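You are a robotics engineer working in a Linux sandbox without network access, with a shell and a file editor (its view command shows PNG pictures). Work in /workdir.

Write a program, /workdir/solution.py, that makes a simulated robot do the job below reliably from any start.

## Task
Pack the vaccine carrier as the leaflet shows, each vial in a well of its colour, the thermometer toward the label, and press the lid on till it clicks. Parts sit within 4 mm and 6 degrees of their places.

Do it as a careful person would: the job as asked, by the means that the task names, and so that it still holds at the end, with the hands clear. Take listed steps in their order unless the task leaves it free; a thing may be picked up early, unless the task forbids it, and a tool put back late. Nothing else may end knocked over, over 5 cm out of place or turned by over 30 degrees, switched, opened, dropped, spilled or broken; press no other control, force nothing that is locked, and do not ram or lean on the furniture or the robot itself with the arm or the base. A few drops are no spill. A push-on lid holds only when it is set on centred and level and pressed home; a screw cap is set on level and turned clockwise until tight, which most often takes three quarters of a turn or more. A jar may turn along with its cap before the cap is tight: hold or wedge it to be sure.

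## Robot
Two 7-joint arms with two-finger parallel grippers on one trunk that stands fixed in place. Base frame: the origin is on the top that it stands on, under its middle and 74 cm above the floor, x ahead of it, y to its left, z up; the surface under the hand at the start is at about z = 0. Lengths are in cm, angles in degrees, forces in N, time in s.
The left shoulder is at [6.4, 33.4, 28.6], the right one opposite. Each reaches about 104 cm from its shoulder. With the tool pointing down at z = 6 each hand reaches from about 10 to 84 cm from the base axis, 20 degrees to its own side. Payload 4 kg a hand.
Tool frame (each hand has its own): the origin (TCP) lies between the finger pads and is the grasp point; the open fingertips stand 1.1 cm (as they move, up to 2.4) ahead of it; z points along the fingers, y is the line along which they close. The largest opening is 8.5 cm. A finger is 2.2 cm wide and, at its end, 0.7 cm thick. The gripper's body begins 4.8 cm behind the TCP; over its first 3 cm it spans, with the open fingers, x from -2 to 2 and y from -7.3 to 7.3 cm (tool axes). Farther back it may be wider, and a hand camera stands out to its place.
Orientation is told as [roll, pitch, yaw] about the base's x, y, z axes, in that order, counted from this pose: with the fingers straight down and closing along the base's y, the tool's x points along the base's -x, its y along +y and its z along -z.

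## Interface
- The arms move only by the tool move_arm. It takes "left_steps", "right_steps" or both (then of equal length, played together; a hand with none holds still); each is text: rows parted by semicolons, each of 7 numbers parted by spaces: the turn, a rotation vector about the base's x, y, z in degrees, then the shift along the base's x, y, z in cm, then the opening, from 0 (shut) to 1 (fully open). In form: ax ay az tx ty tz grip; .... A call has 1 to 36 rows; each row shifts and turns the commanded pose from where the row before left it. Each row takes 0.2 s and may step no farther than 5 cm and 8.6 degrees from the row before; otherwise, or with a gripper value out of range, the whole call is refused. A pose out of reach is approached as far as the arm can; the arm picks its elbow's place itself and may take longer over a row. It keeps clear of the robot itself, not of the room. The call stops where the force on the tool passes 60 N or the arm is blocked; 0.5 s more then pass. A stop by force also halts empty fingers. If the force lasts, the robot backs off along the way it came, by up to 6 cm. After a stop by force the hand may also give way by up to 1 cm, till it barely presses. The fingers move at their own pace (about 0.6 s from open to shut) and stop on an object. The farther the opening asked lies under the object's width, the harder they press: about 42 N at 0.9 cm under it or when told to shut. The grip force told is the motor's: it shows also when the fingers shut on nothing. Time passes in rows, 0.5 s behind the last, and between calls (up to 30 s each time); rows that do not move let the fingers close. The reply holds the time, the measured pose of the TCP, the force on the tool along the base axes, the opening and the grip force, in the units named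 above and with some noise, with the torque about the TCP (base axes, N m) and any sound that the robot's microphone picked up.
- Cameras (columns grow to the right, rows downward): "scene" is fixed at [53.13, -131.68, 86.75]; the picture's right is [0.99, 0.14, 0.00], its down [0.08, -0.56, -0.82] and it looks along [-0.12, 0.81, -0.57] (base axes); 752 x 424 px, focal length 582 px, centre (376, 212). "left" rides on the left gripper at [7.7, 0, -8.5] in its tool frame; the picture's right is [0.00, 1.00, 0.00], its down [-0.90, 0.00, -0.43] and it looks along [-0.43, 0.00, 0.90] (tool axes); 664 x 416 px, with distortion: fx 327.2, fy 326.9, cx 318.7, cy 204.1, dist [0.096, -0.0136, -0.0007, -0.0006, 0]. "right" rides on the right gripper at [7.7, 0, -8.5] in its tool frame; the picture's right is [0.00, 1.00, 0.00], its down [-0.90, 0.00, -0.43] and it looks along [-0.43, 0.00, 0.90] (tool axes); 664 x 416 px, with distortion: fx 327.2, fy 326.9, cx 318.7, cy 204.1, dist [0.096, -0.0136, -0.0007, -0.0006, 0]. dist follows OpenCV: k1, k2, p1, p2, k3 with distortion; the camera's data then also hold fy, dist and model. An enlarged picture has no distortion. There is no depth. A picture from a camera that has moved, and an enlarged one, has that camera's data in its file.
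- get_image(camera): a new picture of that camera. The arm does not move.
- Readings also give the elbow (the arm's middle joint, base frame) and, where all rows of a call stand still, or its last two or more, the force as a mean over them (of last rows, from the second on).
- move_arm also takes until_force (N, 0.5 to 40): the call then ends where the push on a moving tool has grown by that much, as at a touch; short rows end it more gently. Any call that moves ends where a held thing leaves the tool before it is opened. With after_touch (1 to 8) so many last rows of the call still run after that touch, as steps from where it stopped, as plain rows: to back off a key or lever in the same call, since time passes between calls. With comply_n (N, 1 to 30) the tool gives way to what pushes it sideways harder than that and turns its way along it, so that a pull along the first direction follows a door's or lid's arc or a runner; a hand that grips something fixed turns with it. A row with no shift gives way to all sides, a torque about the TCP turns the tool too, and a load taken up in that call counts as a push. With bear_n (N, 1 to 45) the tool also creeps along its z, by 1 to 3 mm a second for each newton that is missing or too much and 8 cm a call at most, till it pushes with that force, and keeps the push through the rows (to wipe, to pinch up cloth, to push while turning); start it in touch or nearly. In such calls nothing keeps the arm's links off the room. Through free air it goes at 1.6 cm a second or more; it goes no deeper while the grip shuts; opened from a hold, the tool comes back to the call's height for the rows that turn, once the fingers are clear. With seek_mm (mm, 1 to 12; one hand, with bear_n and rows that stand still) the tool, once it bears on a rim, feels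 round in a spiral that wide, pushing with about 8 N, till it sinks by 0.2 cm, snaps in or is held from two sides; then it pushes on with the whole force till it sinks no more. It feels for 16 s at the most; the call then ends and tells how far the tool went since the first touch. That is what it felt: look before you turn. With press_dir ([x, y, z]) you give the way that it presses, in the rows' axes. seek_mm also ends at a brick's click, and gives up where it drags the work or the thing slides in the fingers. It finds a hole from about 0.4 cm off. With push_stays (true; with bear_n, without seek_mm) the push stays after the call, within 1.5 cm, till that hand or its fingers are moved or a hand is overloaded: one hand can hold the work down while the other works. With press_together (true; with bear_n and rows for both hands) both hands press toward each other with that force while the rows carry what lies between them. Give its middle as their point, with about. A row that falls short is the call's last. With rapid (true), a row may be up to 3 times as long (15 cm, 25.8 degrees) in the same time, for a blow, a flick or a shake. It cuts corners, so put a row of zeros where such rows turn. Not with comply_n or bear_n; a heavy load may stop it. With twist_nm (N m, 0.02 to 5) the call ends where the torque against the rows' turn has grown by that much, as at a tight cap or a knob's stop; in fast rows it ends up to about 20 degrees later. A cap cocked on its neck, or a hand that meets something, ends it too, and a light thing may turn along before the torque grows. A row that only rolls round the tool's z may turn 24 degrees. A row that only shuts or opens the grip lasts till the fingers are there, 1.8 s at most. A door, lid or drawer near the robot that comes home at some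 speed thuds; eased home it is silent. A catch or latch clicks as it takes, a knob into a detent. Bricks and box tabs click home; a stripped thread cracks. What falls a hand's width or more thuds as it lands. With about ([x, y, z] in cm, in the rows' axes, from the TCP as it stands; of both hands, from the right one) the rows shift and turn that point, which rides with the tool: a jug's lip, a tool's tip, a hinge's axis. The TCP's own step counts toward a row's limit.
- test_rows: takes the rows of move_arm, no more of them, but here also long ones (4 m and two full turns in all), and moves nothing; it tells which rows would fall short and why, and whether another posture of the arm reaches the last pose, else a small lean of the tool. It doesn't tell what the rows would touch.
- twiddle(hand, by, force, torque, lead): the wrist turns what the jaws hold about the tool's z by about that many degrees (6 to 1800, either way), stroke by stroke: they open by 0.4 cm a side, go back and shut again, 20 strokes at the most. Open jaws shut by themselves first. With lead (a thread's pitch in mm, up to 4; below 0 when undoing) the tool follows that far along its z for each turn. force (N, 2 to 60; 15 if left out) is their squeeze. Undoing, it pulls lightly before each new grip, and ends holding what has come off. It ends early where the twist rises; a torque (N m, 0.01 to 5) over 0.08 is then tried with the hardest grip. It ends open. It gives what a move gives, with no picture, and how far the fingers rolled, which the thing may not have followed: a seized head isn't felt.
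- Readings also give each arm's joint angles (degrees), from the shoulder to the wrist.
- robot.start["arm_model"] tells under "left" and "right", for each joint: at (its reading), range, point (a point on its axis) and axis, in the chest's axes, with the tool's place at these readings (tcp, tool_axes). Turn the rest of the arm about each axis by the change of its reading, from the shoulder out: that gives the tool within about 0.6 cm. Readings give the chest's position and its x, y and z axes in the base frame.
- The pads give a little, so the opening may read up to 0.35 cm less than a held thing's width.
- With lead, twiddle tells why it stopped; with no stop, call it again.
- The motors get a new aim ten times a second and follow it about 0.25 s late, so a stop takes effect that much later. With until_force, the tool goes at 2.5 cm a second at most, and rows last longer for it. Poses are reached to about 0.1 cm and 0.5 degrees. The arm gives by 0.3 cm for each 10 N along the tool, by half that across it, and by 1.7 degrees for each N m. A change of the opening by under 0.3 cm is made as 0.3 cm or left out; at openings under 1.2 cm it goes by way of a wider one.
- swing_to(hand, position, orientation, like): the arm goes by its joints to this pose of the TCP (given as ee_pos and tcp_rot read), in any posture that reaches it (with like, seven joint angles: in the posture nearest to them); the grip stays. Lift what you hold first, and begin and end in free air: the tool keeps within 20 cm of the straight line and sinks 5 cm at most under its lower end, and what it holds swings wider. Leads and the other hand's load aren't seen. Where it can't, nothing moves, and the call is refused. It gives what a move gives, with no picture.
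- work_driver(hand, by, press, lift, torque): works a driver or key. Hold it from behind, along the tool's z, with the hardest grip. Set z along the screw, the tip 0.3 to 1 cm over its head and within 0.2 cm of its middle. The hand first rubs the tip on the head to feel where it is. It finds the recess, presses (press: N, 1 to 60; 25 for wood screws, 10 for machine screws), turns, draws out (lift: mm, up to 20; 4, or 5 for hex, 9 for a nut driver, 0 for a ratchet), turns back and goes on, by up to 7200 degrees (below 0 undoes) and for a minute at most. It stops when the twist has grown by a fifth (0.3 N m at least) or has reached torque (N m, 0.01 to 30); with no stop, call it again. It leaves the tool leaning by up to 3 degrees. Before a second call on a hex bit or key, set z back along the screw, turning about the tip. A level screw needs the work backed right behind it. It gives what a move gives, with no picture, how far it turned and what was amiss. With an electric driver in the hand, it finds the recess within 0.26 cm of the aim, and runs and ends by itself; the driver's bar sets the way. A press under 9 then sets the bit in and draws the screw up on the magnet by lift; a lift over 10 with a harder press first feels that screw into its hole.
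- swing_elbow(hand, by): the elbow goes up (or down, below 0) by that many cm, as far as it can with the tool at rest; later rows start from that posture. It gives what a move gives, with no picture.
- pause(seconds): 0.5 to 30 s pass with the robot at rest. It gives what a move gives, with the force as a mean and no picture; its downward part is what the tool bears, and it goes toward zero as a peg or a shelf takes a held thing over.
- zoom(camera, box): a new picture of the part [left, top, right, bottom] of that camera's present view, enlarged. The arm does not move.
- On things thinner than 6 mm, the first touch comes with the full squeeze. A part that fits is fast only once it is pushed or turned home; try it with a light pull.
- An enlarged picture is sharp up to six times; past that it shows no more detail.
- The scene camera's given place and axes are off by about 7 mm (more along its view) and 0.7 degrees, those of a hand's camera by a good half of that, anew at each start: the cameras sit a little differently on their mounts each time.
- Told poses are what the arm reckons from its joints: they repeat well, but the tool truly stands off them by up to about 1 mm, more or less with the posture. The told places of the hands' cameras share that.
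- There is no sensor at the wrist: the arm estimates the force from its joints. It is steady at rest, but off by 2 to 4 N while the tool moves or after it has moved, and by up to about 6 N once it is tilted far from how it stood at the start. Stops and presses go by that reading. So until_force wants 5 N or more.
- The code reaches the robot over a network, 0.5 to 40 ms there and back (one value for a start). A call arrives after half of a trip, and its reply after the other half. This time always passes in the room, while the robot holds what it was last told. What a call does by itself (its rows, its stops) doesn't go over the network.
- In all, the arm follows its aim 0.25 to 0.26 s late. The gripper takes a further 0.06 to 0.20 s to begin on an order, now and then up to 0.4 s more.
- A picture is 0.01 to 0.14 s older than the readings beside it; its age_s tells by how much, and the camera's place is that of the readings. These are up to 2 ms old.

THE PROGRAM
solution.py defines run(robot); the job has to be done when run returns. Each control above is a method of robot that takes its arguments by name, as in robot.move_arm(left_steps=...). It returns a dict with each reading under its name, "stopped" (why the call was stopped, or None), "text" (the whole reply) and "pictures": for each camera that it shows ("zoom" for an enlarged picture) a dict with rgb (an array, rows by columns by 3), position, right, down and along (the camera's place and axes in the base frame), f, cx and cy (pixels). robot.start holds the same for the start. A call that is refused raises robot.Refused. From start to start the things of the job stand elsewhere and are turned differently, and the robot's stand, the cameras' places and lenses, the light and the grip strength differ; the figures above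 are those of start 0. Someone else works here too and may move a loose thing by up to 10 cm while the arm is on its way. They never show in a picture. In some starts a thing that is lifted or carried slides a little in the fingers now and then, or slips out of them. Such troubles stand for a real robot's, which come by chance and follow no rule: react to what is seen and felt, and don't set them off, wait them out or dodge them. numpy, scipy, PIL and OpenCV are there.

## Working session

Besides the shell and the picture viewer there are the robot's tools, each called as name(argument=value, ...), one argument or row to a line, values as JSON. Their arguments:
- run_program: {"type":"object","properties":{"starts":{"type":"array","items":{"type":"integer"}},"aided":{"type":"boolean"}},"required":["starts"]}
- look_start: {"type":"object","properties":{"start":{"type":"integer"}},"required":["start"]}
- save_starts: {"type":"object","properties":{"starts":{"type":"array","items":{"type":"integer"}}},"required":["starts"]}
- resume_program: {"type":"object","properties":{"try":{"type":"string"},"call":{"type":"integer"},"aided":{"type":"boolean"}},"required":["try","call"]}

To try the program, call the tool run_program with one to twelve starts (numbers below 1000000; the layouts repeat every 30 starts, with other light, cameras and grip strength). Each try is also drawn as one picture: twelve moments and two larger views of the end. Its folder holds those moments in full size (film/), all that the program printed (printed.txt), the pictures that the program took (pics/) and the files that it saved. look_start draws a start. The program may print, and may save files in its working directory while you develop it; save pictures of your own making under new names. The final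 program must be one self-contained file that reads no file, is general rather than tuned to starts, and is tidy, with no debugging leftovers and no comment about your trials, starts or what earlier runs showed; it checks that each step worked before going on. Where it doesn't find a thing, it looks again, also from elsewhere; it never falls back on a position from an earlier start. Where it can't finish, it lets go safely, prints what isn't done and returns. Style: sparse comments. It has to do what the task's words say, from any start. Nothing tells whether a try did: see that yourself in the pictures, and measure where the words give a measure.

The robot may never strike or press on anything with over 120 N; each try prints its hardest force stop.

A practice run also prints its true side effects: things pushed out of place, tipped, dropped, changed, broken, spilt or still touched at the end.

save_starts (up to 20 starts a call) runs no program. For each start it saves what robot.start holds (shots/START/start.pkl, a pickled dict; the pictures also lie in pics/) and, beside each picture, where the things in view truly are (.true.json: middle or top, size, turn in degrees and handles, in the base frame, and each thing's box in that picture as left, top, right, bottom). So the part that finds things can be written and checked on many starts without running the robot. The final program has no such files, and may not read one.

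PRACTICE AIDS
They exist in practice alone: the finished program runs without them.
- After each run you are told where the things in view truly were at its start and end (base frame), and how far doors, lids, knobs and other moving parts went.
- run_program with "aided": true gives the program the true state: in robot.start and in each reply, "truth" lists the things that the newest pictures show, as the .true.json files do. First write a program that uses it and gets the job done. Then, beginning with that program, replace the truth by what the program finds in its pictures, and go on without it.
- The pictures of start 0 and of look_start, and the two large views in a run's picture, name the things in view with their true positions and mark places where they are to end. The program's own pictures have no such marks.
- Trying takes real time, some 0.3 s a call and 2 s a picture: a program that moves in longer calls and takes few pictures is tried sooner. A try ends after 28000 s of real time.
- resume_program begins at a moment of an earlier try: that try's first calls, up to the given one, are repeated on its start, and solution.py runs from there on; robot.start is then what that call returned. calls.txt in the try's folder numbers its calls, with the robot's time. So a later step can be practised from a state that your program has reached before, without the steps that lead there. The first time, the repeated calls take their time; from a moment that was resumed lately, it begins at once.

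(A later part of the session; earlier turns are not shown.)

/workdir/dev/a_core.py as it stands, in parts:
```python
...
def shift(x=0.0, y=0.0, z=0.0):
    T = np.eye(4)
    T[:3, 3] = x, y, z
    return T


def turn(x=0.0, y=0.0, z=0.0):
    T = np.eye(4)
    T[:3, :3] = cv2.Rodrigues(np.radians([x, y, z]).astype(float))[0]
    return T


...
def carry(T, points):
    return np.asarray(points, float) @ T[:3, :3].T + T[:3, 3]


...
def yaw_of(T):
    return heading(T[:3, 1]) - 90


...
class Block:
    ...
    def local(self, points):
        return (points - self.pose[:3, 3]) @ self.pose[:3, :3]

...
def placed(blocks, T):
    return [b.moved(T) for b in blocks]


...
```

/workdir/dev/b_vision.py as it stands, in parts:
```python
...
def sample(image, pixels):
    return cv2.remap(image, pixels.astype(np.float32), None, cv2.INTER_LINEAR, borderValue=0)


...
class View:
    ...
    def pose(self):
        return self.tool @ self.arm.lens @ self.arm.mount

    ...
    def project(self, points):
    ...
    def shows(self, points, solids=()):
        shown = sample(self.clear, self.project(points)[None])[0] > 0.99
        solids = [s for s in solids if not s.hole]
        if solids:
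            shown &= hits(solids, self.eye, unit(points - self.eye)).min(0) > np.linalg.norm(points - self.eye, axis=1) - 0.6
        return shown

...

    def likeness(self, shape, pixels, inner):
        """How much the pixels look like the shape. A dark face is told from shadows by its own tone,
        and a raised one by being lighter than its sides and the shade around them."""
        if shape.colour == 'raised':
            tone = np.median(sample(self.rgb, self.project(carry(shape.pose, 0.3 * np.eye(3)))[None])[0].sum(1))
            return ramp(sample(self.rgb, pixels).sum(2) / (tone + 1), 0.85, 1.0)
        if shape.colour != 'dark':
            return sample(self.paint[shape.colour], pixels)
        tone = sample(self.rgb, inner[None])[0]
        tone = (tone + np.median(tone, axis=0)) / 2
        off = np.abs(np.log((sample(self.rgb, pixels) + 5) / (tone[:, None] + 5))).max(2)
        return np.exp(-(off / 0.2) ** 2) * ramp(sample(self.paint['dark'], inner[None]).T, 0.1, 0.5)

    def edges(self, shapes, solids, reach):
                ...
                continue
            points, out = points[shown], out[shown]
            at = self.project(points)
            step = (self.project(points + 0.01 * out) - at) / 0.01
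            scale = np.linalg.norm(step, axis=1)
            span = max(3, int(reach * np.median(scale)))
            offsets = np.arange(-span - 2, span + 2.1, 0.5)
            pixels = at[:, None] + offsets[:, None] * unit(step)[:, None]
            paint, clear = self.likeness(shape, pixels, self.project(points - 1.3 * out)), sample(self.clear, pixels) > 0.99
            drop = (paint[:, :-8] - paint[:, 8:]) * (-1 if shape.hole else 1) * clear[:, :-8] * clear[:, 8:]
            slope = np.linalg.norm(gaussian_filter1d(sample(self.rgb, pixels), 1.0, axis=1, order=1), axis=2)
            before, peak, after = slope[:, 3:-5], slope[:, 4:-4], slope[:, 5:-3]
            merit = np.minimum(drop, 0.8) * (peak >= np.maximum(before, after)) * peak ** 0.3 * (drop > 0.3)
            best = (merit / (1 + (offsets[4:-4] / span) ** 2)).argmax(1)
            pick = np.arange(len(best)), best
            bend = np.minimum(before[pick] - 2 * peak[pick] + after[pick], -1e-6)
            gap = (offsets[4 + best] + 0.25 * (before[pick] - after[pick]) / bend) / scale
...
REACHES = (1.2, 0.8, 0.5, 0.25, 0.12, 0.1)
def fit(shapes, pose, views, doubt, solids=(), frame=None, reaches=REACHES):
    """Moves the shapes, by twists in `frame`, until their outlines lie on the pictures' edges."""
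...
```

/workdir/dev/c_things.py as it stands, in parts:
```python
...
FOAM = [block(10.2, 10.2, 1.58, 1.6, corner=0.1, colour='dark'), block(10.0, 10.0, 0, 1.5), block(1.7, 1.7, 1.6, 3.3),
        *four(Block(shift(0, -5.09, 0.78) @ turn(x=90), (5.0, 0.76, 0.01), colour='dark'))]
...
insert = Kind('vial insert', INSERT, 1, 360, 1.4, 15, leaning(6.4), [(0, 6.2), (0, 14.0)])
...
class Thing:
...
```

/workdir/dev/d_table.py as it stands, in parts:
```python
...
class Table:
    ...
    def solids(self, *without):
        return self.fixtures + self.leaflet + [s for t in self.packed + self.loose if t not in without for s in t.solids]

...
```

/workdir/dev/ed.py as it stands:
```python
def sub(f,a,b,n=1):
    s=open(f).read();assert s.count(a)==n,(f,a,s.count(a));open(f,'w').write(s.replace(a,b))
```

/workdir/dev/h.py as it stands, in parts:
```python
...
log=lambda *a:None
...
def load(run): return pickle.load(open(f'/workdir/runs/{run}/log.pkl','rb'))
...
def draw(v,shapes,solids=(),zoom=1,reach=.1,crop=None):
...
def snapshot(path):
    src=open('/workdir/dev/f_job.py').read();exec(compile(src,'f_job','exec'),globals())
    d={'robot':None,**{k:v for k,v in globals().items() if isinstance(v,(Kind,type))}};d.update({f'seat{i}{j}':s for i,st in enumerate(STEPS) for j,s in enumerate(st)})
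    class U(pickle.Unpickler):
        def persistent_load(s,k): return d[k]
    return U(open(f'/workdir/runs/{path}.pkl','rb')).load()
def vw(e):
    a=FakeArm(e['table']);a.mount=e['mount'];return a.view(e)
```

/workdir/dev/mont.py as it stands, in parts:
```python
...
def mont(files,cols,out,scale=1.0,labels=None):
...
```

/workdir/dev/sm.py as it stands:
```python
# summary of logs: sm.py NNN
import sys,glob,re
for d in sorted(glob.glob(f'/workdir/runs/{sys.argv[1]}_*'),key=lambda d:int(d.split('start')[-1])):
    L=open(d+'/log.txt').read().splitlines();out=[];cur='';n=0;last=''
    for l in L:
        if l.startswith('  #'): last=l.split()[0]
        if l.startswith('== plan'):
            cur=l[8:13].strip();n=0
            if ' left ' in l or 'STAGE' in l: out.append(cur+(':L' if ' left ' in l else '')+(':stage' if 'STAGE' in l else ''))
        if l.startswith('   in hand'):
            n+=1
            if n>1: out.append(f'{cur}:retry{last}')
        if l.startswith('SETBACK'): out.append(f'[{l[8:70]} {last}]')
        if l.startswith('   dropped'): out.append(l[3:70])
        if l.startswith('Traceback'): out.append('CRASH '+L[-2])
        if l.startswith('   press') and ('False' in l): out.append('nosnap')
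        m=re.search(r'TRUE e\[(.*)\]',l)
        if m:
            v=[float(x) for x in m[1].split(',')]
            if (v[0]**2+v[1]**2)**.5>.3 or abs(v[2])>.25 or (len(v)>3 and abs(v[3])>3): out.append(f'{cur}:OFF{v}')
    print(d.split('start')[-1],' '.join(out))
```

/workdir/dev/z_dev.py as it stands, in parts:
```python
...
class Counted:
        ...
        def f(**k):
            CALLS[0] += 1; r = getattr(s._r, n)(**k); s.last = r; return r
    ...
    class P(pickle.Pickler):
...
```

run_program(
  starts=[61,63,66,68,70,73,75,77,79,83,85,88],
)

```text
start 61: the program ran to its end; ended at 770 s after 448 calls; force stops 0; side effects: none; picture: runs/050_start61/film.png
truly, at the start (base frame, cm): ice pack middle [49.1, -25.0, 5.2], turned 53.0 degrees; ice pack middle [53.8, -28.7, 5.2], turned 53.0 degrees; ice pack middle [58.6, -32.3, 5.2], turned 53.0 degrees; ice pack middle [62.2, -51.4, 4.8], turned 76.0 degrees; vial insert middle [9.3, -13.3, 3.6], turned -48.0 degrees; vaccine vial middle [42.4, -8.2, 2.5], turned -18.0 degrees; vaccine vial middle [22.6, 10.0, 2.5], turned -154.0 degrees; diluent vial middle [19.4, -5.4, 2.5], turned -148.0 degrees; diluent vial middle [26.8, 6.0, 2.5], turned 72.0 degrees; thermometer middle [11.1, -0.9, 3.4], turned 9.0 degrees; foam pad middle [30.7, -45.7, 1.7], turned -23.0 degrees; carrier lid middle [38.0, 16.0, 4.6], turned 47.0 degrees; leaflet middle [76.0, -22.4, 13.3], turned -48.0 degrees; vaccine carrier middle [31.5, -18.0, 4.9], turned -45.0 degrees; ice pack rack middle [56.2, -30.5, 1.3], turned -37.0 degrees
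truly, at the end (base frame, cm): ice pack middle [26.7, -13.1, 6.8], turned -135.0 degrees; ice pack middle [26.6, -22.8, 6.8], turned 135.0 degrees; ice pack middle [36.2, -13.2, 6.8], turned -45.0 degrees; ice pack middle [36.3, -22.8, 6.8], turned 45.0 degrees; vaccine vial middle [27.5, -18.0, 4.9], turned -61.0 degrees; carrier lid middle [31.5, -18.0, 13.3], turned 135.0 degrees; vaccine carrier middle [31.5, -18.0, 4.9], turned -45.0 degrees; ice pack rack middle [56.2, -30.5, 1.3], turned -37.0 degrees
Setback: the ice pack slipped out of the fingers.
Setback: the vial insert is not where it was.
The carrier is packed and its lid has clicked shut.

start 63: the program ran to its end; ended at 725 s after 417 calls; force stops 0; side effects: none; picture: runs/050_start63/film.png
truly, at the start (base frame, cm): ice pack middle [67.8, -39.0, 4.8], turned -148.0 degrees; ice pack middle [53.1, -41.0, 4.8], turned -54.0 degrees; ice pack middle [57.8, -25.3, 5.2], turned 52.0 degrees; ice pack middle [62.5, -29.0, 5.2], turned 52.0 degrees; vial insert middle [14.5, 2.6, 3.6], turned -22.0 degrees; vaccine vial middle [9.8, 11.6, 2.5], turned 162.0 degrees; vaccine vial middle [4.2, 22.2, 2.5], turned -133.0 degrees; diluent vial middle [32.7, 23.7, 2.5], turned -35.0 degrees; diluent vial middle [25.5, 20.4, 2.5], turned 32.0 degrees; thermometer middle [19.7, 11.2, 3.4], turned 41.0 degrees; foam pad middle [23.8, -33.3, 1.7], turned 45.0 degrees; carrier lid middle [44.1, 13.3, 4.6], turned -53.0 degrees; leaflet middle [71.5, -11.8, 13.3], turned -50.0 degrees; ice pack rack middle [55.4, -23.4, 1.3], turned -38.0 degrees; vaccine carrier middle [31.5, -11.0, 4.9], turned -45.0 degrees
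truly, at the end (base frame, cm): ice pack middle [36.2, -6.1, 6.8], turned -45.0 degrees; ice pack middle [36.4, -15.8, 6.8], turned -135.0 degrees; ice pack middle [26.6, -6.2, 6.8], turned -135.0 degrees; ice pack middle [26.8, -15.8, 6.8], turned 135.0 degrees; vial insert middle [31.5, -11.0, 5.6], turned -45.0 degrees; vaccine vial middle [27.7, -10.9, 4.9], turned -89.0 degrees; foam pad middle [31.6, -11.0, 11.4], turned 45.0 degrees; carrier lid middle [31.5, -11.0, 13.3], turned -45.0 degrees; vaccine carrier middle [31.5, -11.0, 4.9], turned -45.0 degrees; ice pack rack middle [55.4, -23.4, 1.3], turned -38.0 degrees
The carrier is packed and its lid has clicked shut.

start 66: the program ran to its end; ended at 720 s after 422 calls; force stops 0; side effects: none; picture: runs/050_start66/film.png
truly, at the start (base frame, cm): ice pack middle [48.5, -17.6, 5.2], turned 45.0 degrees; ice pack middle [65.2, -45.9, 4.8], turned -20.0 degrees; ice pack middle [56.9, -26.1, 5.2], turned 45.0 degrees; ice pack middle [48.5, -42.3, 4.8], turned -87.0 degrees; vial insert middle [11.6, -17.1, 3.6], turned 118.0 degrees; vaccine vial middle [34.4, 27.7, 2.5], turned 92.0 degrees; vaccine vial middle [23.1, 6.9, 2.5], turned -25.0 degrees; diluent vial middle [17.9, 8.5, 2.5], turned 78.0 degrees; diluent vial middle [25.5, 11.6, 2.5], turned -60.0 degrees; thermometer middle [15.2, 17.6, 3.4], turned 20.0 degrees; foam pad middle [26.8, -31.3, 1.7], turned -129.0 degrees; carrier lid middle [44.3, 14.9, 4.6], turned -50.0 degrees; leaflet middle [71.6, -10.5, 13.3], turned -49.0 degrees; vaccine carrier middle [31.5, -11.0, 4.9], turned -45.0 degrees; ice pack rack middle [54.8, -23.9, 1.3], turned -45.0 degrees
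truly, at the end (base frame, cm): ice pack middle [26.7, -6.1, 6.8], turned 45.0 degrees; ice pack middle [26.6, -15.8, 6.8], turned 135.0 degrees; ice pack middle [36.3, -15.7, 6.8], turned -135.0 degrees; ice pack middle [36.3, -6.0, 6.8], turned -45.0 degrees; vial insert middle [31.5, -11.0, 5.6], turned -45.0 degrees; vaccine vial middle [27.6, -10.9, 4.9], turned 155.0 degrees; foam pad middle [31.6, -11.1, 11.4], turned 135.0 degrees; carrier lid middle [31.5, -11.0, 13.3], turned -45.0 degrees; vaccine carrier middle [31.5, -11.0, 4.9], turned -45.0 degrees; ice pack rack middle [54.8, -23.9, 1.3], turned -45.0 degrees
The carrier is packed and its lid has clicked shut.

start 68: the program ran to its end; ended at 688 s after 403 calls; force stops 0; side effects: none; picture: runs/050_start68/film.png
truly, at the start (base frame, cm): ice pack middle [54.9, -0.3, 4.8], turned 66.0 degrees; ice pack middle [54.1, -26.5, 5.2], turned 48.0 degrees; ice pack middle [51.2, -46.8, 4.8], turned 119.0 degrees; ice pack middle [69.4, -48.9, 4.8], turned -7.0 degrees; vial insert middle [12.5, -7.7, 3.6], turned -31.0 degrees; vaccine vial middle [48.9, -8.5, 2.5], turned -157.0 degrees; vaccine vial middle [10.4, 9.4, 2.5], turned -164.0 degrees; diluent vial middle [51.5, 6.4, 2.5], turned 45.0 degrees; diluent vial middle [40.7, -3.8, 2.5], turned 68.0 degrees; thermometer middle [19.6, 6.8, 3.4], turned -10.0 degrees; foam pad middle [34.1, -44.2, 1.7], turned -62.0 degrees; carrier lid middle [38.1, 17.6, 4.6], turned 134.0 degrees; vaccine carrier middle [31.5, -18.0, 4.9], turned -45.0 degrees; ice pack rack middle [56.3, -28.5, 1.3], turned -42.0 degrees
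truly, at the end (base frame, cm): ice pack middle [26.7, -13.2, 6.8], turned -135.0 degrees; ice pack middle [36.3, -22.9, 6.8], turned -135.0 degrees; ice pack middle [26.7, -22.9, 6.8], turned 135.0 degrees; vaccine vial middle [27.6, -17.9, 4.9], turned 57.0 degrees; diluent vial middle [31.3, -21.7, 4.9], turned 1.0 degrees; diluent vial middle [35.1, -17.9, 4.9], turned 159.0 degrees; carrier lid middle [31.5, -18.0, 13.3], turned -45.0 degrees; vaccine carrier middle [31.5, -18.0, 4.9], turned -45.0 degrees; ice pack rack middle [56.3, -28.5, 1.3], turned -42.0 degrees
The carrier is packed and its lid has clicked shut.

start 70: the program ran to its end; ended at 708 s after 408 calls; force stops 0; side effects: none; picture: runs/050_start70/film.png
truly, at the start (base frame, cm): ice pack middle [46.9, -26.2, 5.2], turned 43.0 degrees; ice pack middle [51.0, -30.5, 5.2], turned 43.0 degrees; ice pack middle [55.2, -34.9, 5.2], turned 43.0 degrees; ice pack middle [65.8, -45.6, 4.8], turned -8.0 degrees; vial insert middle [10.4, -11.6, 3.6], turned 150.0 degrees; vaccine vial middle [42.8, -16.9, 2.5], turned 141.0 degrees; vaccine vial middle [16.5, -0.5, 2.5], turned 38.0 degrees; diluent vial middle [16.0, 14.3, 2.5], turned -124.0 degrees; diluent vial middle [56.4, -0.3, 2.5], turned 152.0 degrees; thermometer middle [13.8, 7.4, 3.4], turned 42.0 degrees; foam pad middle [39.9, -52.9, 1.7], turned 58.0 degrees; carrier lid middle [35.2, 8.5, 4.6], turned -51.0 degrees; leaflet middle [70.4, -22.8, 13.3], turned -50.0 degrees; ice pack rack middle [53.1, -32.7, 1.3], turned -47.0 degrees; vaccine carrier middle [27.9, -21.6, 4.9], turned -45.0 degrees
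truly, at the end (base frame, cm): ice pack middle [32.8, -16.7, 6.8], turned 135.0 degrees; ice pack middle [23.1, -16.8, 6.8], turned -135.0 degrees; ice pack middle [32.7, -26.4, 6.8], turned -135.0 degrees; ice pack middle [23.1, -26.4, 6.8], turned 135.0 degrees; vaccine vial middle [27.7, -17.8, 4.9], turned -10.0 degrees; diluent vial middle [31.6, -21.5, 4.9], turned -122.0 degrees; carrier lid middle [27.9, -21.6, 13.3], turned 135.0 degrees; vaccine carrier middle [27.9, -21.6, 4.9], turned -45.0 degrees; ice pack rack middle [53.1, -32.7, 1.3], turned -47.0 degrees
The carrier is packed and its lid has clicked shut.

start 73: the program ran to its end; ended at 840 s after 459 calls; force stops 0; side effects: none; picture: runs/050_start73/film.png
truly, at the start (base frame, cm): ice pack middle [30.5, -39.8, 4.8], turned -70.0 degrees; ice pack middle [48.2, -41.4, 4.8], turned -150.0 degrees; ice pack middle [61.0, -49.5, 4.8], turned 28.0 degrees; ice pack middle [63.4, -34.8, 5.2], turned 44.0 degrees; vial insert middle [10.9, -12.5, 3.6], turned -34.0 degrees; vaccine vial middle [24.8, 19.1, 2.5], turned -124.0 degrees; vaccine vial middle [26.5, 2.4, 2.5], turned 64.0 degrees; diluent vial middle [21.8, -1.3, 2.5], turned -6.0 degrees; diluent vial middle [20.7, 12.2, 2.5], turned 160.0 degrees; thermometer middle [12.9, -0.9, 3.4], turned 35.0 degrees; foam pad middle [41.0, -34.5, 1.7], turned -38.0 degrees; carrier lid middle [40.6, 10.0, 4.6], turned -146.0 degrees; vaccine carrier middle [31.5, -18.0, 4.9], turned -45.0 degrees; ice pack rack middle [57.2, -28.3, 1.3], turned -46.0 degrees; leaflet middle [73.6, -18.6, 13.3], turned -51.0 degrees
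truly, at the end (base frame, cm): vial insert middle [31.5, -18.1, 5.6], turned -44.0 degrees; vaccine vial middle [31.4, -14.3, 4.9], turned -33.0 degrees; vaccine vial middle [27.6, -18.2, 4.9], turned -116.0 degrees; diluent vial middle [35.4, -18.0, 4.9], turned 36.0 degrees; diluent vial middle [31.6, -21.8, 4.9], turned 86.0 degrees; thermometer middle [29.3, -20.3, 5.8], turned 47.0 degrees; carrier lid middle [31.5, -18.0, 13.3], turned -45.0 degrees; vaccine carrier middle [31.5, -18.0, 4.9], turned -45.0 degrees; ice pack rack middle [57.2, -28.3, 1.3], turned -47.0 degrees
Setback: no foam pad is to be seen.
The carrier is packed and its lid has clicked shut.

start 75: the program ran to its end; ended at 986 s after 497 calls; force stops 0; side effects: none; picture: runs/050_start75/film.png
truly, at the start (base frame, cm): ice pack middle [49.6, -18.8, 5.2], turned 48.0 degrees; ice pack middle [54.1, -22.8, 5.2], turned 48.0 degrees; ice pack middle [58.6, -26.8, 5.2], turned 48.0 degrees; ice pack middle [67.5, -39.9, 1.4], turned 50.0 degrees; vial insert middle [11.5, -5.2, 3.6], turned -56.0 degrees; vaccine vial middle [20.5, 13.4, 2.5], turned -41.0 degrees; vaccine vial middle [27.7, 22.0, 2.5], turned 2.0 degrees; diluent vial middle [7.4, 18.6, 2.5], turned -57.0 degrees; diluent vial middle [28.6, 29.1, 2.5], turned -7.0 degrees; thermometer middle [18.2, 7.8, 3.4], turned 47.0 degrees; foam pad middle [32.2, -37.7, 1.7], turned 174.0 degrees; carrier lid middle [44.2, 13.0, 4.6], turned 52.0 degrees; vaccine carrier middle [31.5, -11.0, 4.9], turned -45.0 degrees; ice pack rack middle [56.3, -24.8, 1.3], turned -42.0 degrees; leaflet middle [72.0, -11.5, 13.3], turned -54.0 degrees
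truly, at the end (base frame, cm): ice pack middle [36.2, -6.2, 6.8], turned 135.0 degrees; ice pack middle [36.2, -15.8, 6.8], turned 45.0 degrees; ice pack middle [26.6, -6.1, 6.8], turned -135.0 degrees; ice pack middle [26.7, -15.9, 6.8], turned -45.0 degrees; vaccine vial middle [31.5, -7.3, 4.9], turned 75.0 degrees; diluent vial middle [35.2, -11.2, 4.9], turned -38.0 degrees; foam pad middle [31.5, -10.7, 11.4], turned -135.0 degrees; carrier lid middle [31.5, -11.0, 13.3], turned 135.0 degrees; vaccine carrier middle [31.5, -11.0, 4.9], turned -45.0 degrees; ice pack rack middle [56.3, -24.8, 1.3], turned -42.0 degrees
Setback: an ice pack lay on its side.
Setback: an ice pack lay on its side.
Setback: an ice pack lay on its side.
The carrier is packed and its lid has clicked shut.

start 77: the program ran to its end; ended at 704 s after 411 calls; force stops 0; side effects: none; picture: runs/050_start77/film.png
truly, at the start (base frame, cm): ice pack middle [52.6, -18.9, 5.2], turned 46.0 degrees; ice pack middle [57.0, -23.0, 5.2], turned 46.0 degrees; ice pack middle [55.6, -39.0, 4.8], turned 170.0 degrees; ice pack middle [62.9, -50.2, 4.8], turned 44.0 degrees; vial insert middle [11.9, -8.0, 3.6], turned -38.0 degrees; vaccine vial middle [33.2, 22.7, 2.5], turned -54.0 degrees; vaccine vial middle [24.8, 3.0, 2.5], turned 16.0 degrees; diluent vial middle [17.8, 18.3, 2.5], turned -128.0 degrees; diluent vial middle [8.3, 3.5, 2.5], turned -60.0 degrees; thermometer middle [23.7, 17.2, 3.4], turned 6.0 degrees; foam pad middle [25.2, -34.6, 1.7], turned -139.0 degrees; carrier lid middle [45.9, 13.8, 4.6], turned -48.0 degrees; ice pack rack middle [59.1, -25.1, 1.3], turned -44.0 degrees; vaccine carrier middle [35.0, -14.5, 4.9], turned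 -45.0 degrees
truly, at the end (base frame, cm): ice pack middle [30.2, -19.3, 6.8], turned -45.0 degrees; ice pack middle [30.2, -9.7, 6.8], turned 45.0 degrees; ice pack middle [39.8, -9.6, 6.8], turned -45.0 degrees; ice pack middle [39.9, -19.2, 6.8], turned 45.0 degrees; vial insert middle [35.0, -14.5, 5.6], turned -45.0 degrees; diluent vial middle [38.8, -14.5, 4.9], turned 90.0 degrees; foam pad middle [34.8, -14.6, 11.4], turned -45.0 degrees; carrier lid middle [35.0, -14.5, 13.3], turned 135.0 degrees; vaccine carrier middle [35.0, -14.5, 4.9], turned -45.0 degrees; ice pack rack middle [59.1, -25.1, 1.3], turned -44.0 degrees
The carrier is packed and its lid has clicked shut.

start 79: the program ran to its end; ended at 919 s after 516 calls; force stops 0; side effects: none; picture: runs/050_start79/film.png
truly, at the start (base frame, cm): ice pack middle [53.2, -19.2, 5.2], turned 50.0 degrees; ice pack middle [59.9, 3.8, 4.8], turned 18.0 degrees; ice pack middle [54.7, -43.9, 4.8], turned -152.0 degrees; ice pack middle [72.7, -44.7, 4.8], turned 74.0 degrees; vial insert middle [14.3, -6.0, 3.6], turned -44.0 degrees; vaccine vial middle [29.1, 4.2, 2.5], turned 4.0 degrees; vaccine vial middle [24.0, 17.1, 2.5], turned -92.0 degrees; diluent vial middle [20.0, -18.7, 2.5], turned 142.0 degrees; diluent vial middle [14.3, 12.2, 2.5], turned 170.0 degrees; thermometer middle [19.2, 10.7, 3.4], turned 36.0 degrees; foam pad middle [42.9, -34.8, 1.7], turned -31.0 degrees; carrier lid middle [45.9, 12.4, 4.6], turned -43.0 degrees; vaccine carrier middle [35.0, -14.5, 4.9], turned -45.0 degrees; ice pack rack middle [60.1, -24.9, 1.3], turned -40.0 degrees
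truly, at the end (base frame, cm): ice pack middle [39.9, -19.3, 6.8], turned 45.0 degrees; ice pack middle [30.1, -19.3, 6.8], turned 135.0 degrees; ice pack middle [30.2, -9.6, 6.8], turned -135.0 degrees; ice pack middle [39.8, -9.6, 6.8], turned 135.0 degrees; vial insert middle [35.1, -14.5, 5.6], turned -45.0 degrees; vaccine vial middle [35.0, -10.7, 4.9], turned 109.0 degrees; vaccine vial middle [31.3, -14.5, 4.9], turned -79.0 degrees; diluent vial middle [38.9, -14.4, 4.9], turned 102.0 degrees; diluent vial middle [35.1, -18.3, 4.9], turned -83.0 degrees; thermometer middle [32.9, -16.7, 5.8], turned -136.0 degrees; foam pad middle [34.9, -14.4, 11.4], turned 44.0 degrees; carrier lid middle [35.0, -14.5, 13.3], turned 135.0 degrees; vaccine carrier middle [35.0, -14.5, 4.9], turned -45.0 degrees; ice pack rack middle [60.1, -24.9, 1.3], turned -40.0 degrees
Setback: the ice pack slipped out of the fingers.
Setback: the foam pad does not sit in its place.
The carrier is packed and its lid has clicked shut.

start 83: the program ran to its end; ended at 699 s after 405 calls; force stops 0; side effects: none; picture: runs/050_start83/film.png
truly, at the start (base frame, cm): ice pack middle [49.8, -16.4, 5.2], turned 47.0 degrees; ice pack middle [54.2, -20.5, 5.2], turned 47.0 degrees; ice pack middle [58.6, -24.6, 5.2], turned 47.0 degrees; ice pack middle [61.1, -42.4, 4.8], turned -133.0 degrees; vial insert middle [16.0, 1.9, 3.6], turned -56.0 degrees; vaccine vial middle [38.2, -25.6, 2.5], turned -140.0 degrees; vaccine vial middle [33.7, 7.1, 2.5], turned -145.0 degrees; diluent vial middle [11.3, 12.1, 2.5], turned 109.0 degrees; diluent vial middle [21.6, 15.8, 2.5], turned 124.0 degrees; thermometer middle [21.6, 8.7, 3.4], turned 32.0 degrees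; foam pad middle [42.2, -36.5, 1.7], turned 142.0 degrees; carrier lid middle [49.1, 13.8, 4.6], turned 51.0 degrees; ice pack rack middle [56.4, -22.6, 1.3], turned -43.0 degrees; vaccine carrier middle [31.5, -11.0, 4.9], turned -45.0 degrees; leaflet middle [73.6, -11.6, 13.3], turned -51.0 degrees
truly, at the end (base frame, cm): ice pack middle [36.3, -15.7, 6.8], turned 45.0 degrees; ice pack middle [26.6, -15.7, 6.8], turned -45.0 degrees; ice pack middle [36.3, -6.1, 6.8], turned -45.0 degrees; ice pack middle [26.7, -6.1, 6.8], turned -135.0 degrees; vaccine vial middle [31.6, -7.1, 4.9], turned -155.0 degrees; vaccine vial middle [27.6, -10.9, 4.9], turned 168.0 degrees; foam pad middle [31.4, -10.8, 11.4], turned 45.0 degrees; carrier lid middle [31.5, -11.0, 13.3], turned 135.0 degrees; vaccine carrier middle [31.5, -11.0, 4.9], turned -45.0 degrees; ice pack rack middle [56.4, -22.6, 1.3], turned -43.0 degrees
The carrier is packed and its lid has clicked shut.

start 85: the program ran to its end; ended at 658 s after 390 calls; force stops 0; side effects: none; picture: runs/050_start85/film.png
truly, at the start (base frame, cm): ice pack middle [49.4, -23.4, 5.2], turned 45.0 degrees; ice pack middle [52.7, -49.9, 4.8], turned 40.0 degrees; ice pack middle [61.6, -54.0, 4.8], turned 76.0 degrees; ice pack middle [62.1, -36.1, 5.2], turned 45.0 degrees; vial insert middle [13.5, -7.7, 3.6], turned -39.0 degrees; vaccine vial middle [17.4, 20.2, 2.5], turned -148.0 degrees; vaccine vial middle [18.2, 0.3, 2.5], turned -25.0 degrees; diluent vial middle [26.3, -2.7, 2.5], turned 31.0 degrees; diluent vial middle [45.5, -9.7, 2.5], turned 117.0 degrees; thermometer middle [20.7, 7.9, 3.4], turned 5.0 degrees; foam pad middle [42.0, -43.6, 1.7], turned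 76.0 degrees; carrier lid middle [37.4, 12.5, 4.6], turned 137.0 degrees; ice pack rack middle [55.8, -29.8, 1.3], turned -45.0 degrees; leaflet middle [72.5, -17.9, 13.3], turned -50.0 degrees; vaccine carrier middle [31.5, -18.0, 4.9], turned -45.0 degrees
truly, at the end (base frame, cm): ice pack middle [36.3, -22.9, 6.8], turned 45.0 degrees; ice pack middle [26.7, -22.9, 6.8], turned 135.0 degrees; diluent vial middle [35.3, -17.9, 4.9], turned -139.0 degrees; carrier lid middle [31.5, -18.0, 13.3], turned -45.0 degrees; vaccine carrier middle [31.5, -18.0, 4.9], turned -45.0 degrees; ice pack rack middle [55.7, -29.8, 1.3], turned -45.0 degrees
The carrier is packed and its lid has clicked shut.

start 88: the program ran to its end; ended at 926 s after 489 calls; force stops 0; side effects: none; picture: runs/050_start88/film.png
truly, at the start (base frame, cm): ice pack middle [50.0, -24.6, 5.2], turned 47.0 degrees; ice pack middle [54.5, -28.7, 5.2], turned 47.0 degrees; ice pack middle [58.9, -32.7, 5.2], turned 47.0 degrees; ice pack middle [63.3, -36.8, 5.2], turned 47.0 degrees; vial insert middle [14.3, -7.0, 3.6], turned -74.0 degrees; vaccine vial middle [30.6, 0.6, 2.5], turned -104.0 degrees; vaccine vial middle [53.2, 0.1, 2.5], turned 69.0 degrees; diluent vial middle [47.4, -8.9, 2.5], turned 122.0 degrees; diluent vial middle [39.6, -5.8, 2.5], turned 20.0 degrees; thermometer middle [17.3, 8.5, 3.4], turned 32.0 degrees; foam pad middle [47.9, -43.3, 1.7], turned 70.0 degrees; carrier lid middle [41.7, 12.9, 4.6], turned -40.0 degrees; vaccine carrier middle [31.5, -18.0, 4.9], turned -45.0 degrees; ice pack rack middle [56.7, -30.7, 1.3], turned -43.0 degrees; leaflet middle [73.7, -19.9, 13.3], turned -53.0 degrees
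truly, at the end (base frame, cm): ice pack middle [36.3, -13.2, 6.8], turned 135.0 degrees; ice pack middle [36.4, -22.9, 6.8], turned -135.0 degrees; ice pack middle [26.8, -22.9, 6.8], turned -45.0 degrees; ice pack middle [26.7, -13.2, 6.8], turned 45.0 degrees; vaccine vial middle [27.7, -18.1, 4.9], turned -100.0 degrees; diluent vial middle [31.6, -21.8, 4.9], turned 108.0 degrees; carrier lid middle [31.5, -18.0, 13.3], turned 135.0 degrees; vaccine carrier middle [31.5, -18.0, 4.9], turned -45.0 degrees; ice pack rack middle [56.7, -30.7, 1.3], turned -43.0 degrees
Setback: the foam pad is not where it was.
Setback: the foam pad is not where it was.
Setback: the foam pad is not where it was.
The carrier is packed and its lid has clicked shut.
```

```bash
cd /workdir/dev; python3 sm.py 050; cd ../runs; for s in 73 88; do echo == $s; grep -n "foam\|SETBACK" 050_start$s/log.txt | grep -v stock | cut -c1-150; done; echo == 79; grep -n -A45 "== plan foam" 050_start79/log.txt | grep -v "^[0-9]*-  #" | cut -c1-150 | head -60
```

```text
61 dropped at [53.86, -28.68, 18.11] 0.0 21.7 [the ice pack slipped out of the fingers #25] [the vial insert is not where it was #46]
63 foam:L
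66 foam:L
68 
70 dilue:stage
73 [no foam pad is to be seen #78]
75 [an ice pack lay on its side #30] [an ice pack lay on its side #47] [an ice pack lay on its side #60]
77 foam:L
79 dropped at [59.18, 3.6, 17.76] 0.0 18.9 [the ice pack slipped out of the fingers #30] dilue:L [the foam pad does not sit in its place #92]
83 
85 
88 [the foam pad is not where it was #19] [the foam pad is not where it was #39] [the foam pad is not where it was #59]
== 73
43:   passed over foam pad [40.04, -33.8, 4.17] 24.07 0.37 3
239:SETBACK no foam pad is to be seen
255:   audit foam pad [0.13, 0.14, -1.79] [0.0, 0.0, 0.0] 0.21 [2.0, 5.0, 3.0, 4.0, 4.0] TRUE 
257:   found foam pad [41.01, -34.58, 1.69] 0.0 0.78 10
260:== plan foam pad [41.01, -34.58, 0.04] right 5.7 0 lean 15 0.0 tilt 0.0 
278:   audit foam pad [0.16, -0.06, 0.02] [0.0, 0.0, 0.0] 0.79 [17.0, 15.0, 14.0, 15.0, 12.0] TRUE 
== 88
22:   found foam pad [47.85, -43.4, 1.76] 0.0 0.67 8
35:   neighbour foam pad 0.24 [29.0]
52:   neighbour foam pad 0.0 [26.0]
53:SETBACK the foam pad is not where it was
70:   found foam pad [47.81, -43.43, 1.84] 0.0 0.71 5
87:   found foam pad [47.86, -43.48, 1.73] 0.0 0.68 8
114:   neighbour foam pad 0.15 [40.0]
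117:   neighbour foam pad 0.0 [29.0]
118:SETBACK the foam pad is not where it was
134:   found foam pad [47.75, -43.37, 1.82] 0.0 0.53 3
150:   found foam pad [47.85, -43.49, 1.69] 0.0 0.58 5
179:   neighbour foam pad 0.09 [23.0]
180:SETBACK the foam pad is not where it was
195:   found foam pad [47.8, -43.42, 1.82] 0.0 0.71 5
320:== plan foam pad [47.8, -43.42, 0.17] right 6.14 0 lean 15 0.0 tilt 0.0 
338:   audit foam pad [0.06, -0.21, -0.07] [0.0, -0.0, 0.0] 0.74 [19.0, 16.0, 11.0, 11.0, 12.0] TRUE 
== 79
250:== plan foam pad [43.0, -35.03, -0.06] right 6.35 0 lean 15 0.0 tilt 0.0 
252-   sight 0.11 0.12 0.74 [174.0] 
254-   sight 0.16 0.13 0.62 [247.0] 
255-   grip 1.41 8.1
257-   gripped [-0.05, -0.0, -0.01] 0.65 [222.0] 
259-   in hand [0.03, 0.02, -0.16] [0.0, -0.19, -0.05] 0.83 [222.0] w 1.41 
260-   carrier [0.12, 0.02] -0.01 0.8 [301.0]
261-   lower 6 0.22 [-0.02, 0.0] [1.9, -1.6, 0.4] w 1.41
267-   carrier [-0.06, 0.03] 0.09 0.81 [388.0, 215.0, 234.0, 255.0, 256.0]
268-   audit foam pad [-0.1, -0.34, -0.0] [0.0, 0.0, 0.0] 0.74 [21.0, 12.0, 12.0, 10.0, 14.0] TRUE 
269-SETBACK the foam pad does not sit in its place
278-   carrier [-0.13, -0.03] 0.03 0.43 [242.0, 68.0, 0.0, 61.0, 193.0, 135.0, 134.0]
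284-   carrier [0.04, 0.02] 0.06 0.52 [400.0, 234.0, 220.0, 247.0, 172.0]
285-   audit foam pad [-0.12, -0.3, 0.06] [-0.0, -0.0, -0.0] 0.74 [18.0, 16.0, 12.0, 11.0, 12.0] TRUE 
286-   found lid [45.87, 12.44, 4.62] 0.0 0.72 8
287-stock [('foam', 34.7, -14.6, 11.4, 0), ('lid', 45.9, 12.4, 4.6, 0)] 1 1
288--- snapshot 449
289:== plan foam pad [34.67, -14.61, 9.76] right 6.34 0 lean 15 0.0 tilt 0.0 
291-   sight 0.09 1.33 0.77 [26.0] 
293-   sight 0.09 2.11 0.51 [37.0] 
294-   grip 1.44 8.5
296-   gripped [-0.04, -0.08, -0.01] 0.61 [225.0] 
298-   in hand [-0.0, -0.03, -0.06] [-0.0, -0.54, -0.46] 0.65 [221.0] w 1.41 
299-   carrier [0.12, -0.02] -0.25 0.62 [239.0]
300-   lower 6 0.23 [-0.01, -0.02] [0.2, -0.7, 1.4] w 1.41
306-   carrier [-0.04, 0.05] 0.14 0.81 [384.0, 241.0, 178.0, 266.0, 272.0]
307-   audit foam pad [-0.14, -0.02, -0.01] [-0.0, 0.0, 0.0] 0.73 [19.0, 13.0, 10.0, 10.0, 16.0] TRUE 
308--- snapshot 487
309-== plan lid [45.87, 12.44, 0.02] right 6.33 0 lean 0.0 0.0 tilt 0.0 
311-   sight 0.04 0.17 0.98 [201.0] 
313-   sight 0.13 0.12 0.7 [228.0] 
314-   grip 1.55 23.6
316-   gripped [-0.0, -0.02, -0.0] 0.47 [161.0] 
317-   way 1 1.83 [1.3]
319-   in hand [-0.0, -0.02, 0.17] [-0.06, 0.28, -0.19] 0.75 [158.0] w 1.55 
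320-   lower 6 0.35 [0.07, -0.09] [0.9, -1.0, -1.0] w 1.55
321-   press 32 [35.1, -14.55, 17.35] [0.9, -1.7, -2.5] True
```

```bash
cd /workdir/dev; sed -n 46,53p ../runs/050_start88/log.txt | cut -c1-120; cat > t47.py <<'EOF'
from h import *
import sys
run=sys.argv[1];x,y,yaw=map(float,sys.argv[2].split(','));ids=list(map(int,sys.argv[3:]))
L=load(run);P=shift(x,y,0)@turn(z=yaw);fs=[]
for i in ids:
    v=vw(L[i])
    if not v.shows(P[None,:3,3])[0]: continue
    b=Thing(foam,P).fit([v],[],(.2,.2,.1,0,0,1),reaches=REACHES[2:]);print(i,round(b.support,2),b.seen,v.arm.table_colour)
    cv2.imwrite(f'/tmp/f{i}.png',draw(v,placed(FOAM,b.pose),zoom=3,crop=300));fs.append(f'/tmp/f{i}.png')
mont(fs[:12],4,'m1.png',1)
EOF
python3 t47.py 050_start88 47.9,-43.3,70 0 1 2 3 4 5 6 13 14 18 19
```

```text
-- snapshot 68
== plan ice pack [50.06, -24.8, 0.42] right 5.45 0 lean 0 0.0 tilt 0.0 
  #18 sight cpu 74.42 call 73 [20.0, 22.0, 14.0]
   sight 0.02 0.01 0.96 [106.0] 
  #19 sight cpu 74.7 call 75 [19.0, 29.0, 13.0]
   sight 0.06 0.08 0.96 [161.0] 
   neighbour foam pad 0.0 [26.0]
SETBACK the foam pad is not where it was
0 0.48 [103] [187.70508 175.42987 157.03241]
1 0.75 [142] [187.70508 175.42987 157.03241]
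2 0.85 [123] [187.70508 175.42987 157.03241]
3 0.52 [83] [187.70508 175.42987 157.03241]
6 0.62 [87] [187.70508 175.42987 157.03241]
```

View /workdir/dev/m1.png

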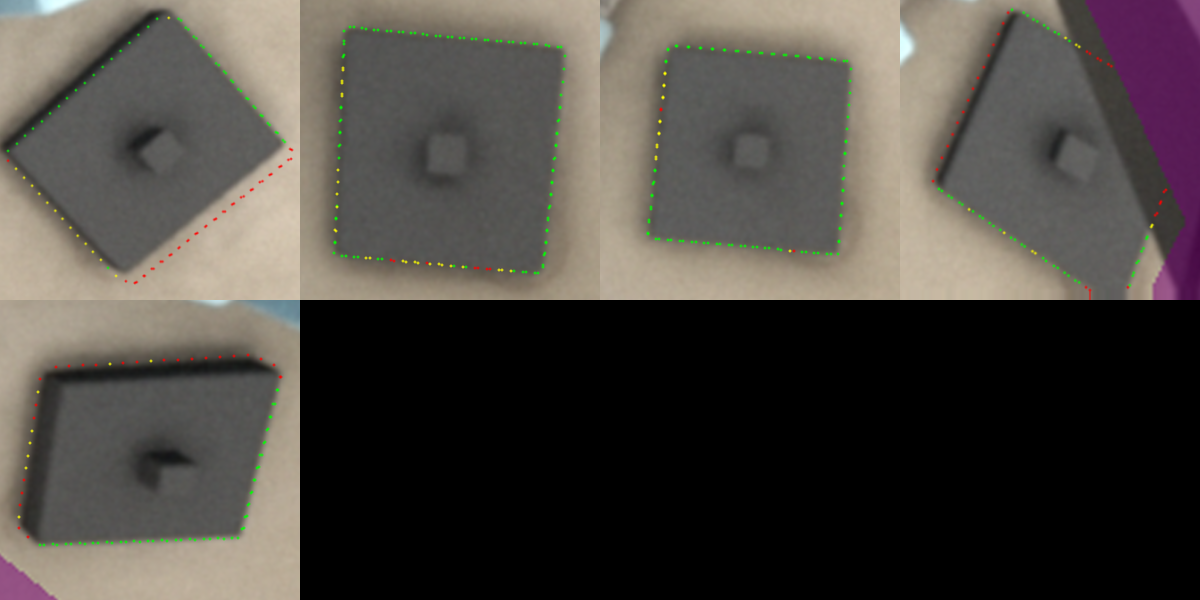

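```bash
cd /workdir/dev; cat > t48.py <<'EOF'
from h import *
import glob,sys
# support of the true foam on the table: in the first survey, and in single later views
for d in sorted(glob.glob('/workdir/runs/050_*')+glob.glob('/workdir/runs/046_*'))[int(sys.argv[1])::2]:
    run=d.split('/')[-1];L=load(run);fs=sorted(glob.glob(d+'/job*.pkl'),key=lambda f:int(f.split('job')[-1][:-4]))
    js=[snapshot(f[14:-4]) for f in fs];th=[t for j in js for t in j.table.loose if t.kind is foam and t.on_table]
    if not th: continue
    tb=js[0].table;P=th[0].pose;mount=js[0].right.mount
    sol=tb.solids(*[t for t in tb.loose if t.kind is foam]);n=next(i for i,e in enumerate(L) if e['tag']=='sight')
    V=[vw({**e,'mount':mount}) for e in L[:n]];S=[vw(e) for e in L[n:60] if e['tag']=='sight' and e['cam']=='right'];out=[]
    for shapes in (FOAM,FOAM[:3]):
        b=Thing(foam,P,shapes).fit(V,sol,(3,3,.4,0,0,20));w=((b.agreed>=8)&(b.agreed>=b.seen/2)).sum()
        ones=[Thing(foam,P,shapes).fit([v],sol,reaches=REACHES[1:]) for v in S if v.shows(P[None,:3,3])[0] or 1]
        ones=sorted(round(o.support,1) for o in ones if o.seen[0]>20)
        out.append(f'{b.support:.2f} w{w} z{b.pose[2,3]:.2f} {[float(x) for x in ones[:3]]}')
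    print(run[-7:],' | '.join(out),flush=True)
EOF
(python3 t48.py 0 > /tmp/o1 &) ; python3 t48.py 1 >/tmp/o2; sleep 5; cat /tmp/o1 /tmp/o2 | sort > /tmp/before; python3 - <<'EOF'
import sys; sys.path.insert(0,'/workdir/dev')
from ed import sub
sub('/workdir/dev/b_vision.py',"self.likeness(shape, pixels, self.project(points - 1.3 * out))","self.likeness(shape, pixels, points)")
sub('/workdir/dev/b_vision.py',"def likeness(self, shape, pixels, inner):","def likeness(self, shape, pixels, points):")
sub('/workdir/dev/b_vision.py',"        tone = sample(self.rgb, inner[None])[0]\n","        core = np.maximum(np.subtract(shape.half, 1.3), 0)\n        inner = self.project(carry(shape.pose, np.clip(shape.local(points), -core, core)))\n        tone = sample(self.rgb, inner[None])[0]\n")
EOF
(python3 t48.py 0 > /tmp/o1 &) ; python3 t48.py 1 >/tmp/o2; sleep 5; cat /tmp/o1 /tmp/o2 | sort > /tmp/after; paste /tmp/before <(cut -c8- /tmp/after)
```

```text
start30 0.64 w6 z0.13 [0.2, 0.5] | 0.91 w8 z0.09 []	 0.83 w8 z0.12 [0.8, 0.9] | 0.90 w9 z0.09 []
start32 0.71 w10 z0.02 [0.0, 0.1, 0.1] | 0.87 w10 z-0.01 [0.0, 0.1, 0.8]	 0.76 w10 z0.03 [0.3, 0.3, 0.4] | 0.87 w10 z-0.01 [0.0, 0.0, 0.8]
start34 0.72 w10 z-0.03 [0.0, 0.0, 0.0] | 0.85 w10 z-0.06 [0.0, 0.9, 0.9]	 0.78 w9 z-0.03 [0.6, 0.6, 0.8] | 0.84 w10 z-0.06 [0.8, 0.9, 0.9]
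start35 0.69 w9 z0.03 [0.4, 0.4, 0.6] | 0.77 w9 z-0.07 [0.1, 0.7, 0.8]	 0.84 w10 z0.05 [0.2, 0.5, 0.7] | 0.76 w8 z-0.07 [0.7, 0.8, 0.8]
start36 0.58 w7 z0.01 [0.0, 0.4, 0.4] | 0.72 w8 z-0.04 [1.0]	 0.69 w10 z0.11 [0.7, 0.7, 0.8] | 0.73 w8 z-0.04 [1.0]
start39 0.59 w7 z0.15 [0.7, 0.8] | 0.74 w8 z0.12 [0.8, 0.9]	 0.77 w12 z0.05 [0.6, 0.6] | 0.74 w8 z0.10 [0.7, 0.8]
start41 0.63 w6 z0.09 [0.0, 0.0, 0.2] | 0.84 w7 z0.06 [1.0, 1.0, 1.0]	 0.85 w7 z0.10 [0.7, 0.8, 0.9] | 0.83 w7 z0.05 [0.9, 1.0, 1.0]
start42 0.69 w7 z0.08 [0.0, 0.5] | 0.84 w8 z0.05 []	 0.84 w9 z0.11 [0.8, 0.9] | 0.84 w8 z0.05 []
start48 0.61 w7 z0.11 [0.5, 0.7, 0.7] | 0.83 w6 z0.06 [0.8, 1.0, 1.0]	 0.82 w9 z0.12 [0.7, 0.9, 0.9] | 0.81 w6 z0.06 [0.8, 0.9, 1.0]
start50 0.68 w9 z0.10 [0.4, 0.5, 0.6] | 0.88 w9 z0.05 [0.5, 0.8, 0.8]	 0.84 w10 z0.12 [0.7, 0.7, 0.9] | 0.88 w10 z0.05 [0.5, 0.7, 0.8]
start52 0.52 w15 z0.14 [0.6, 0.6, 0.6] | 0.62 w19 z0.12 [0.8, 1.0, 1.0]	 0.63 w21 z0.18 [0.8, 0.8, 0.9] | 0.62 w19 z0.12 [0.8, 0.9, 0.9]
start53 0.69 w8 z0.08 [0.4, 0.4, 0.5] | 0.92 w10 z0.05 [0.6, 0.7, 0.8]	 0.89 w11 z0.09 [0.5, 0.7, 0.8] | 0.91 w10 z0.04 [0.6, 0.7, 0.7]
start61 0.59 w5 z0.08 [0.3, 0.3] | 0.80 w6 z0.06 []	 0.90 w8 z0.10 [0.9, 0.9] | 0.78 w6 z0.06 []
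start63 0.56 w6 z-0.10 [0.8] | 0.75 w8 z-0.13 [0.9]	 0.82 w9 z0.05 [0.9] | 0.75 w8 z-0.12 [0.9]
start66 0.52 w5 z-0.04 [0.3, 0.3, 0.5] | 0.65 w5 z-0.07 [0.6, 1.0]	 0.61 w6 z-0.02 [0.6, 0.7, 0.9] | 0.63 w5 z-0.08 [0.8, 1.0]
start68 0.63 w6 z0.14 [0.7, 0.8, 0.8] | 0.84 w8 z0.11 [1.0, 1.0, 1.0]	 0.77 w9 z0.20 [1.0, 1.0, 1.0] | 0.83 w8 z0.11 [1.0, 1.0, 1.0]
start70 0.55 w3 z0.40 [0.8] | 0.77 w3 z0.36 []	 0.83 w6 z0.23 [0.8] | 0.76 w3 z0.36 []
start73 0.56 w14 z-0.09 [0.0, 0.4, 0.4] | 0.68 w15 z-0.12 [0.6, 0.6, 0.6]	 0.63 w18 z-0.07 [0.1, 0.7, 0.7] | 0.67 w15 z-0.12 [0.6, 0.6, 0.7]
start75 0.65 w8 z0.21 [0.0, 0.0, 0.6] | 0.95 w11 z0.18 [0.9, 1.0]	 0.83 w11 z0.24 [0.9, 0.9, 1.0] | 0.94 w11 z0.18 [0.9, 1.0]
start77 0.66 w9 z0.12 [0.0, 0.2, 0.4] | 0.88 w9 z0.09 [1.0, 1.0]	 0.91 w10 z0.13 [0.6, 0.7, 0.8] | 0.88 w9 z0.09 [1.0, 1.0]
start79 0.59 w9 z-0.01 [0.5, 0.6, 0.6] | 0.75 w9 z-0.03 [0.7, 0.8, 0.8]	 0.73 w10 z0.01 [0.7, 0.8, 0.8] | 0.74 w9 z-0.03 [0.7, 0.7, 0.8]
start83 0.66 w8 z0.09 [0.2, 0.3, 0.5] | 0.88 w9 z0.05 [0.7, 0.8, 0.8]	 0.85 w10 z0.12 [0.6, 0.6, 0.7] | 0.87 w9 z0.07 [0.7, 0.8, 0.8]
start85 0.68 w8 z0.11 [0.6, 0.6, 0.6] | 0.88 w10 z0.07 [0.8, 0.9, 0.9]	 0.84 w10 z0.09 [0.7, 0.8, 0.8] | 0.86 w9 z0.07 [0.8, 0.9, 0.9]
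start88 0.67 w8 z0.11 [0.0, 0.0, 0.0] | 0.87 w8 z0.06 [0.5, 0.9]	 0.83 w9 z0.16 [0.2, 0.3, 0.3] | 0.88 w8 z0.05 [0.5, 0.9]
```

```bash
cd /workdir/dev; cat > t49.py <<'EOF'
from h import *
import glob,sys,re,ast
for d in sorted(sum((glob.glob(f'/workdir/runs/{n}_*') for n in sys.argv[1:]),[])):
    run=d.split('/')[-1];L=load(run);T=open(d+'/log.txt').read().splitlines();cur=None
    for i,l in enumerate(T):
        if l.startswith('== plan'): cur='foam' in l;pl=l;al=None
        if l.startswith('  #') and 'align' in l: al=L[int(l.split()[0][1:])]
        if l.startswith('   in hand'): ih=l
        if l.startswith('   lower'): lo=l
        if cur and al and l.startswith('   audit foam'):
            off=np.array(ast.literal_eval(re.search(r'\[.*?\]',l)[0]));j=snapshot(sorted(glob.glob(d+'/job*.pkl'),key=lambda f:int(f.split('job')[-1][:-4]))[0][14:-4]);C=j.table.packed[0].pose
            w=C[:3,:3]@off;F=turn(z=yaw_of(al['pose']));m=re.search(r'e\[(.*)\]',l)
            tr=(F[:3,:3].T@-np.array(ast.literal_eval(m[0][1:])[:3]))[:2].round(2) if m else ''
            print(run,pl.split()[7],'lean',pl.split('lean')[1].split()[0],'off(tool)',(F[:3,:3].T@w)[:2].round(2),tr,'w',ih.split(' w ')[1][:4],'low',lo.split()[2]);al=None
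EOF
python3 t49.py 050 046 042
```

```text
Traceback (most recent call last):
  File "/workdir/dev/t49.py", line 12, in <module>
    w=C[:3,:3]@off;F=turn(z=yaw_of(al['pose']));m=re.search(r'e\[(.*)\]',l)
      ~~~~~~~~^~~~
ValueError: matmul: Input operand 1 has a mismatch in its core dimension 0, with gufunc signature (n?,k),(k,m?)->(n?,m?) (size 2 is different from 3)
```

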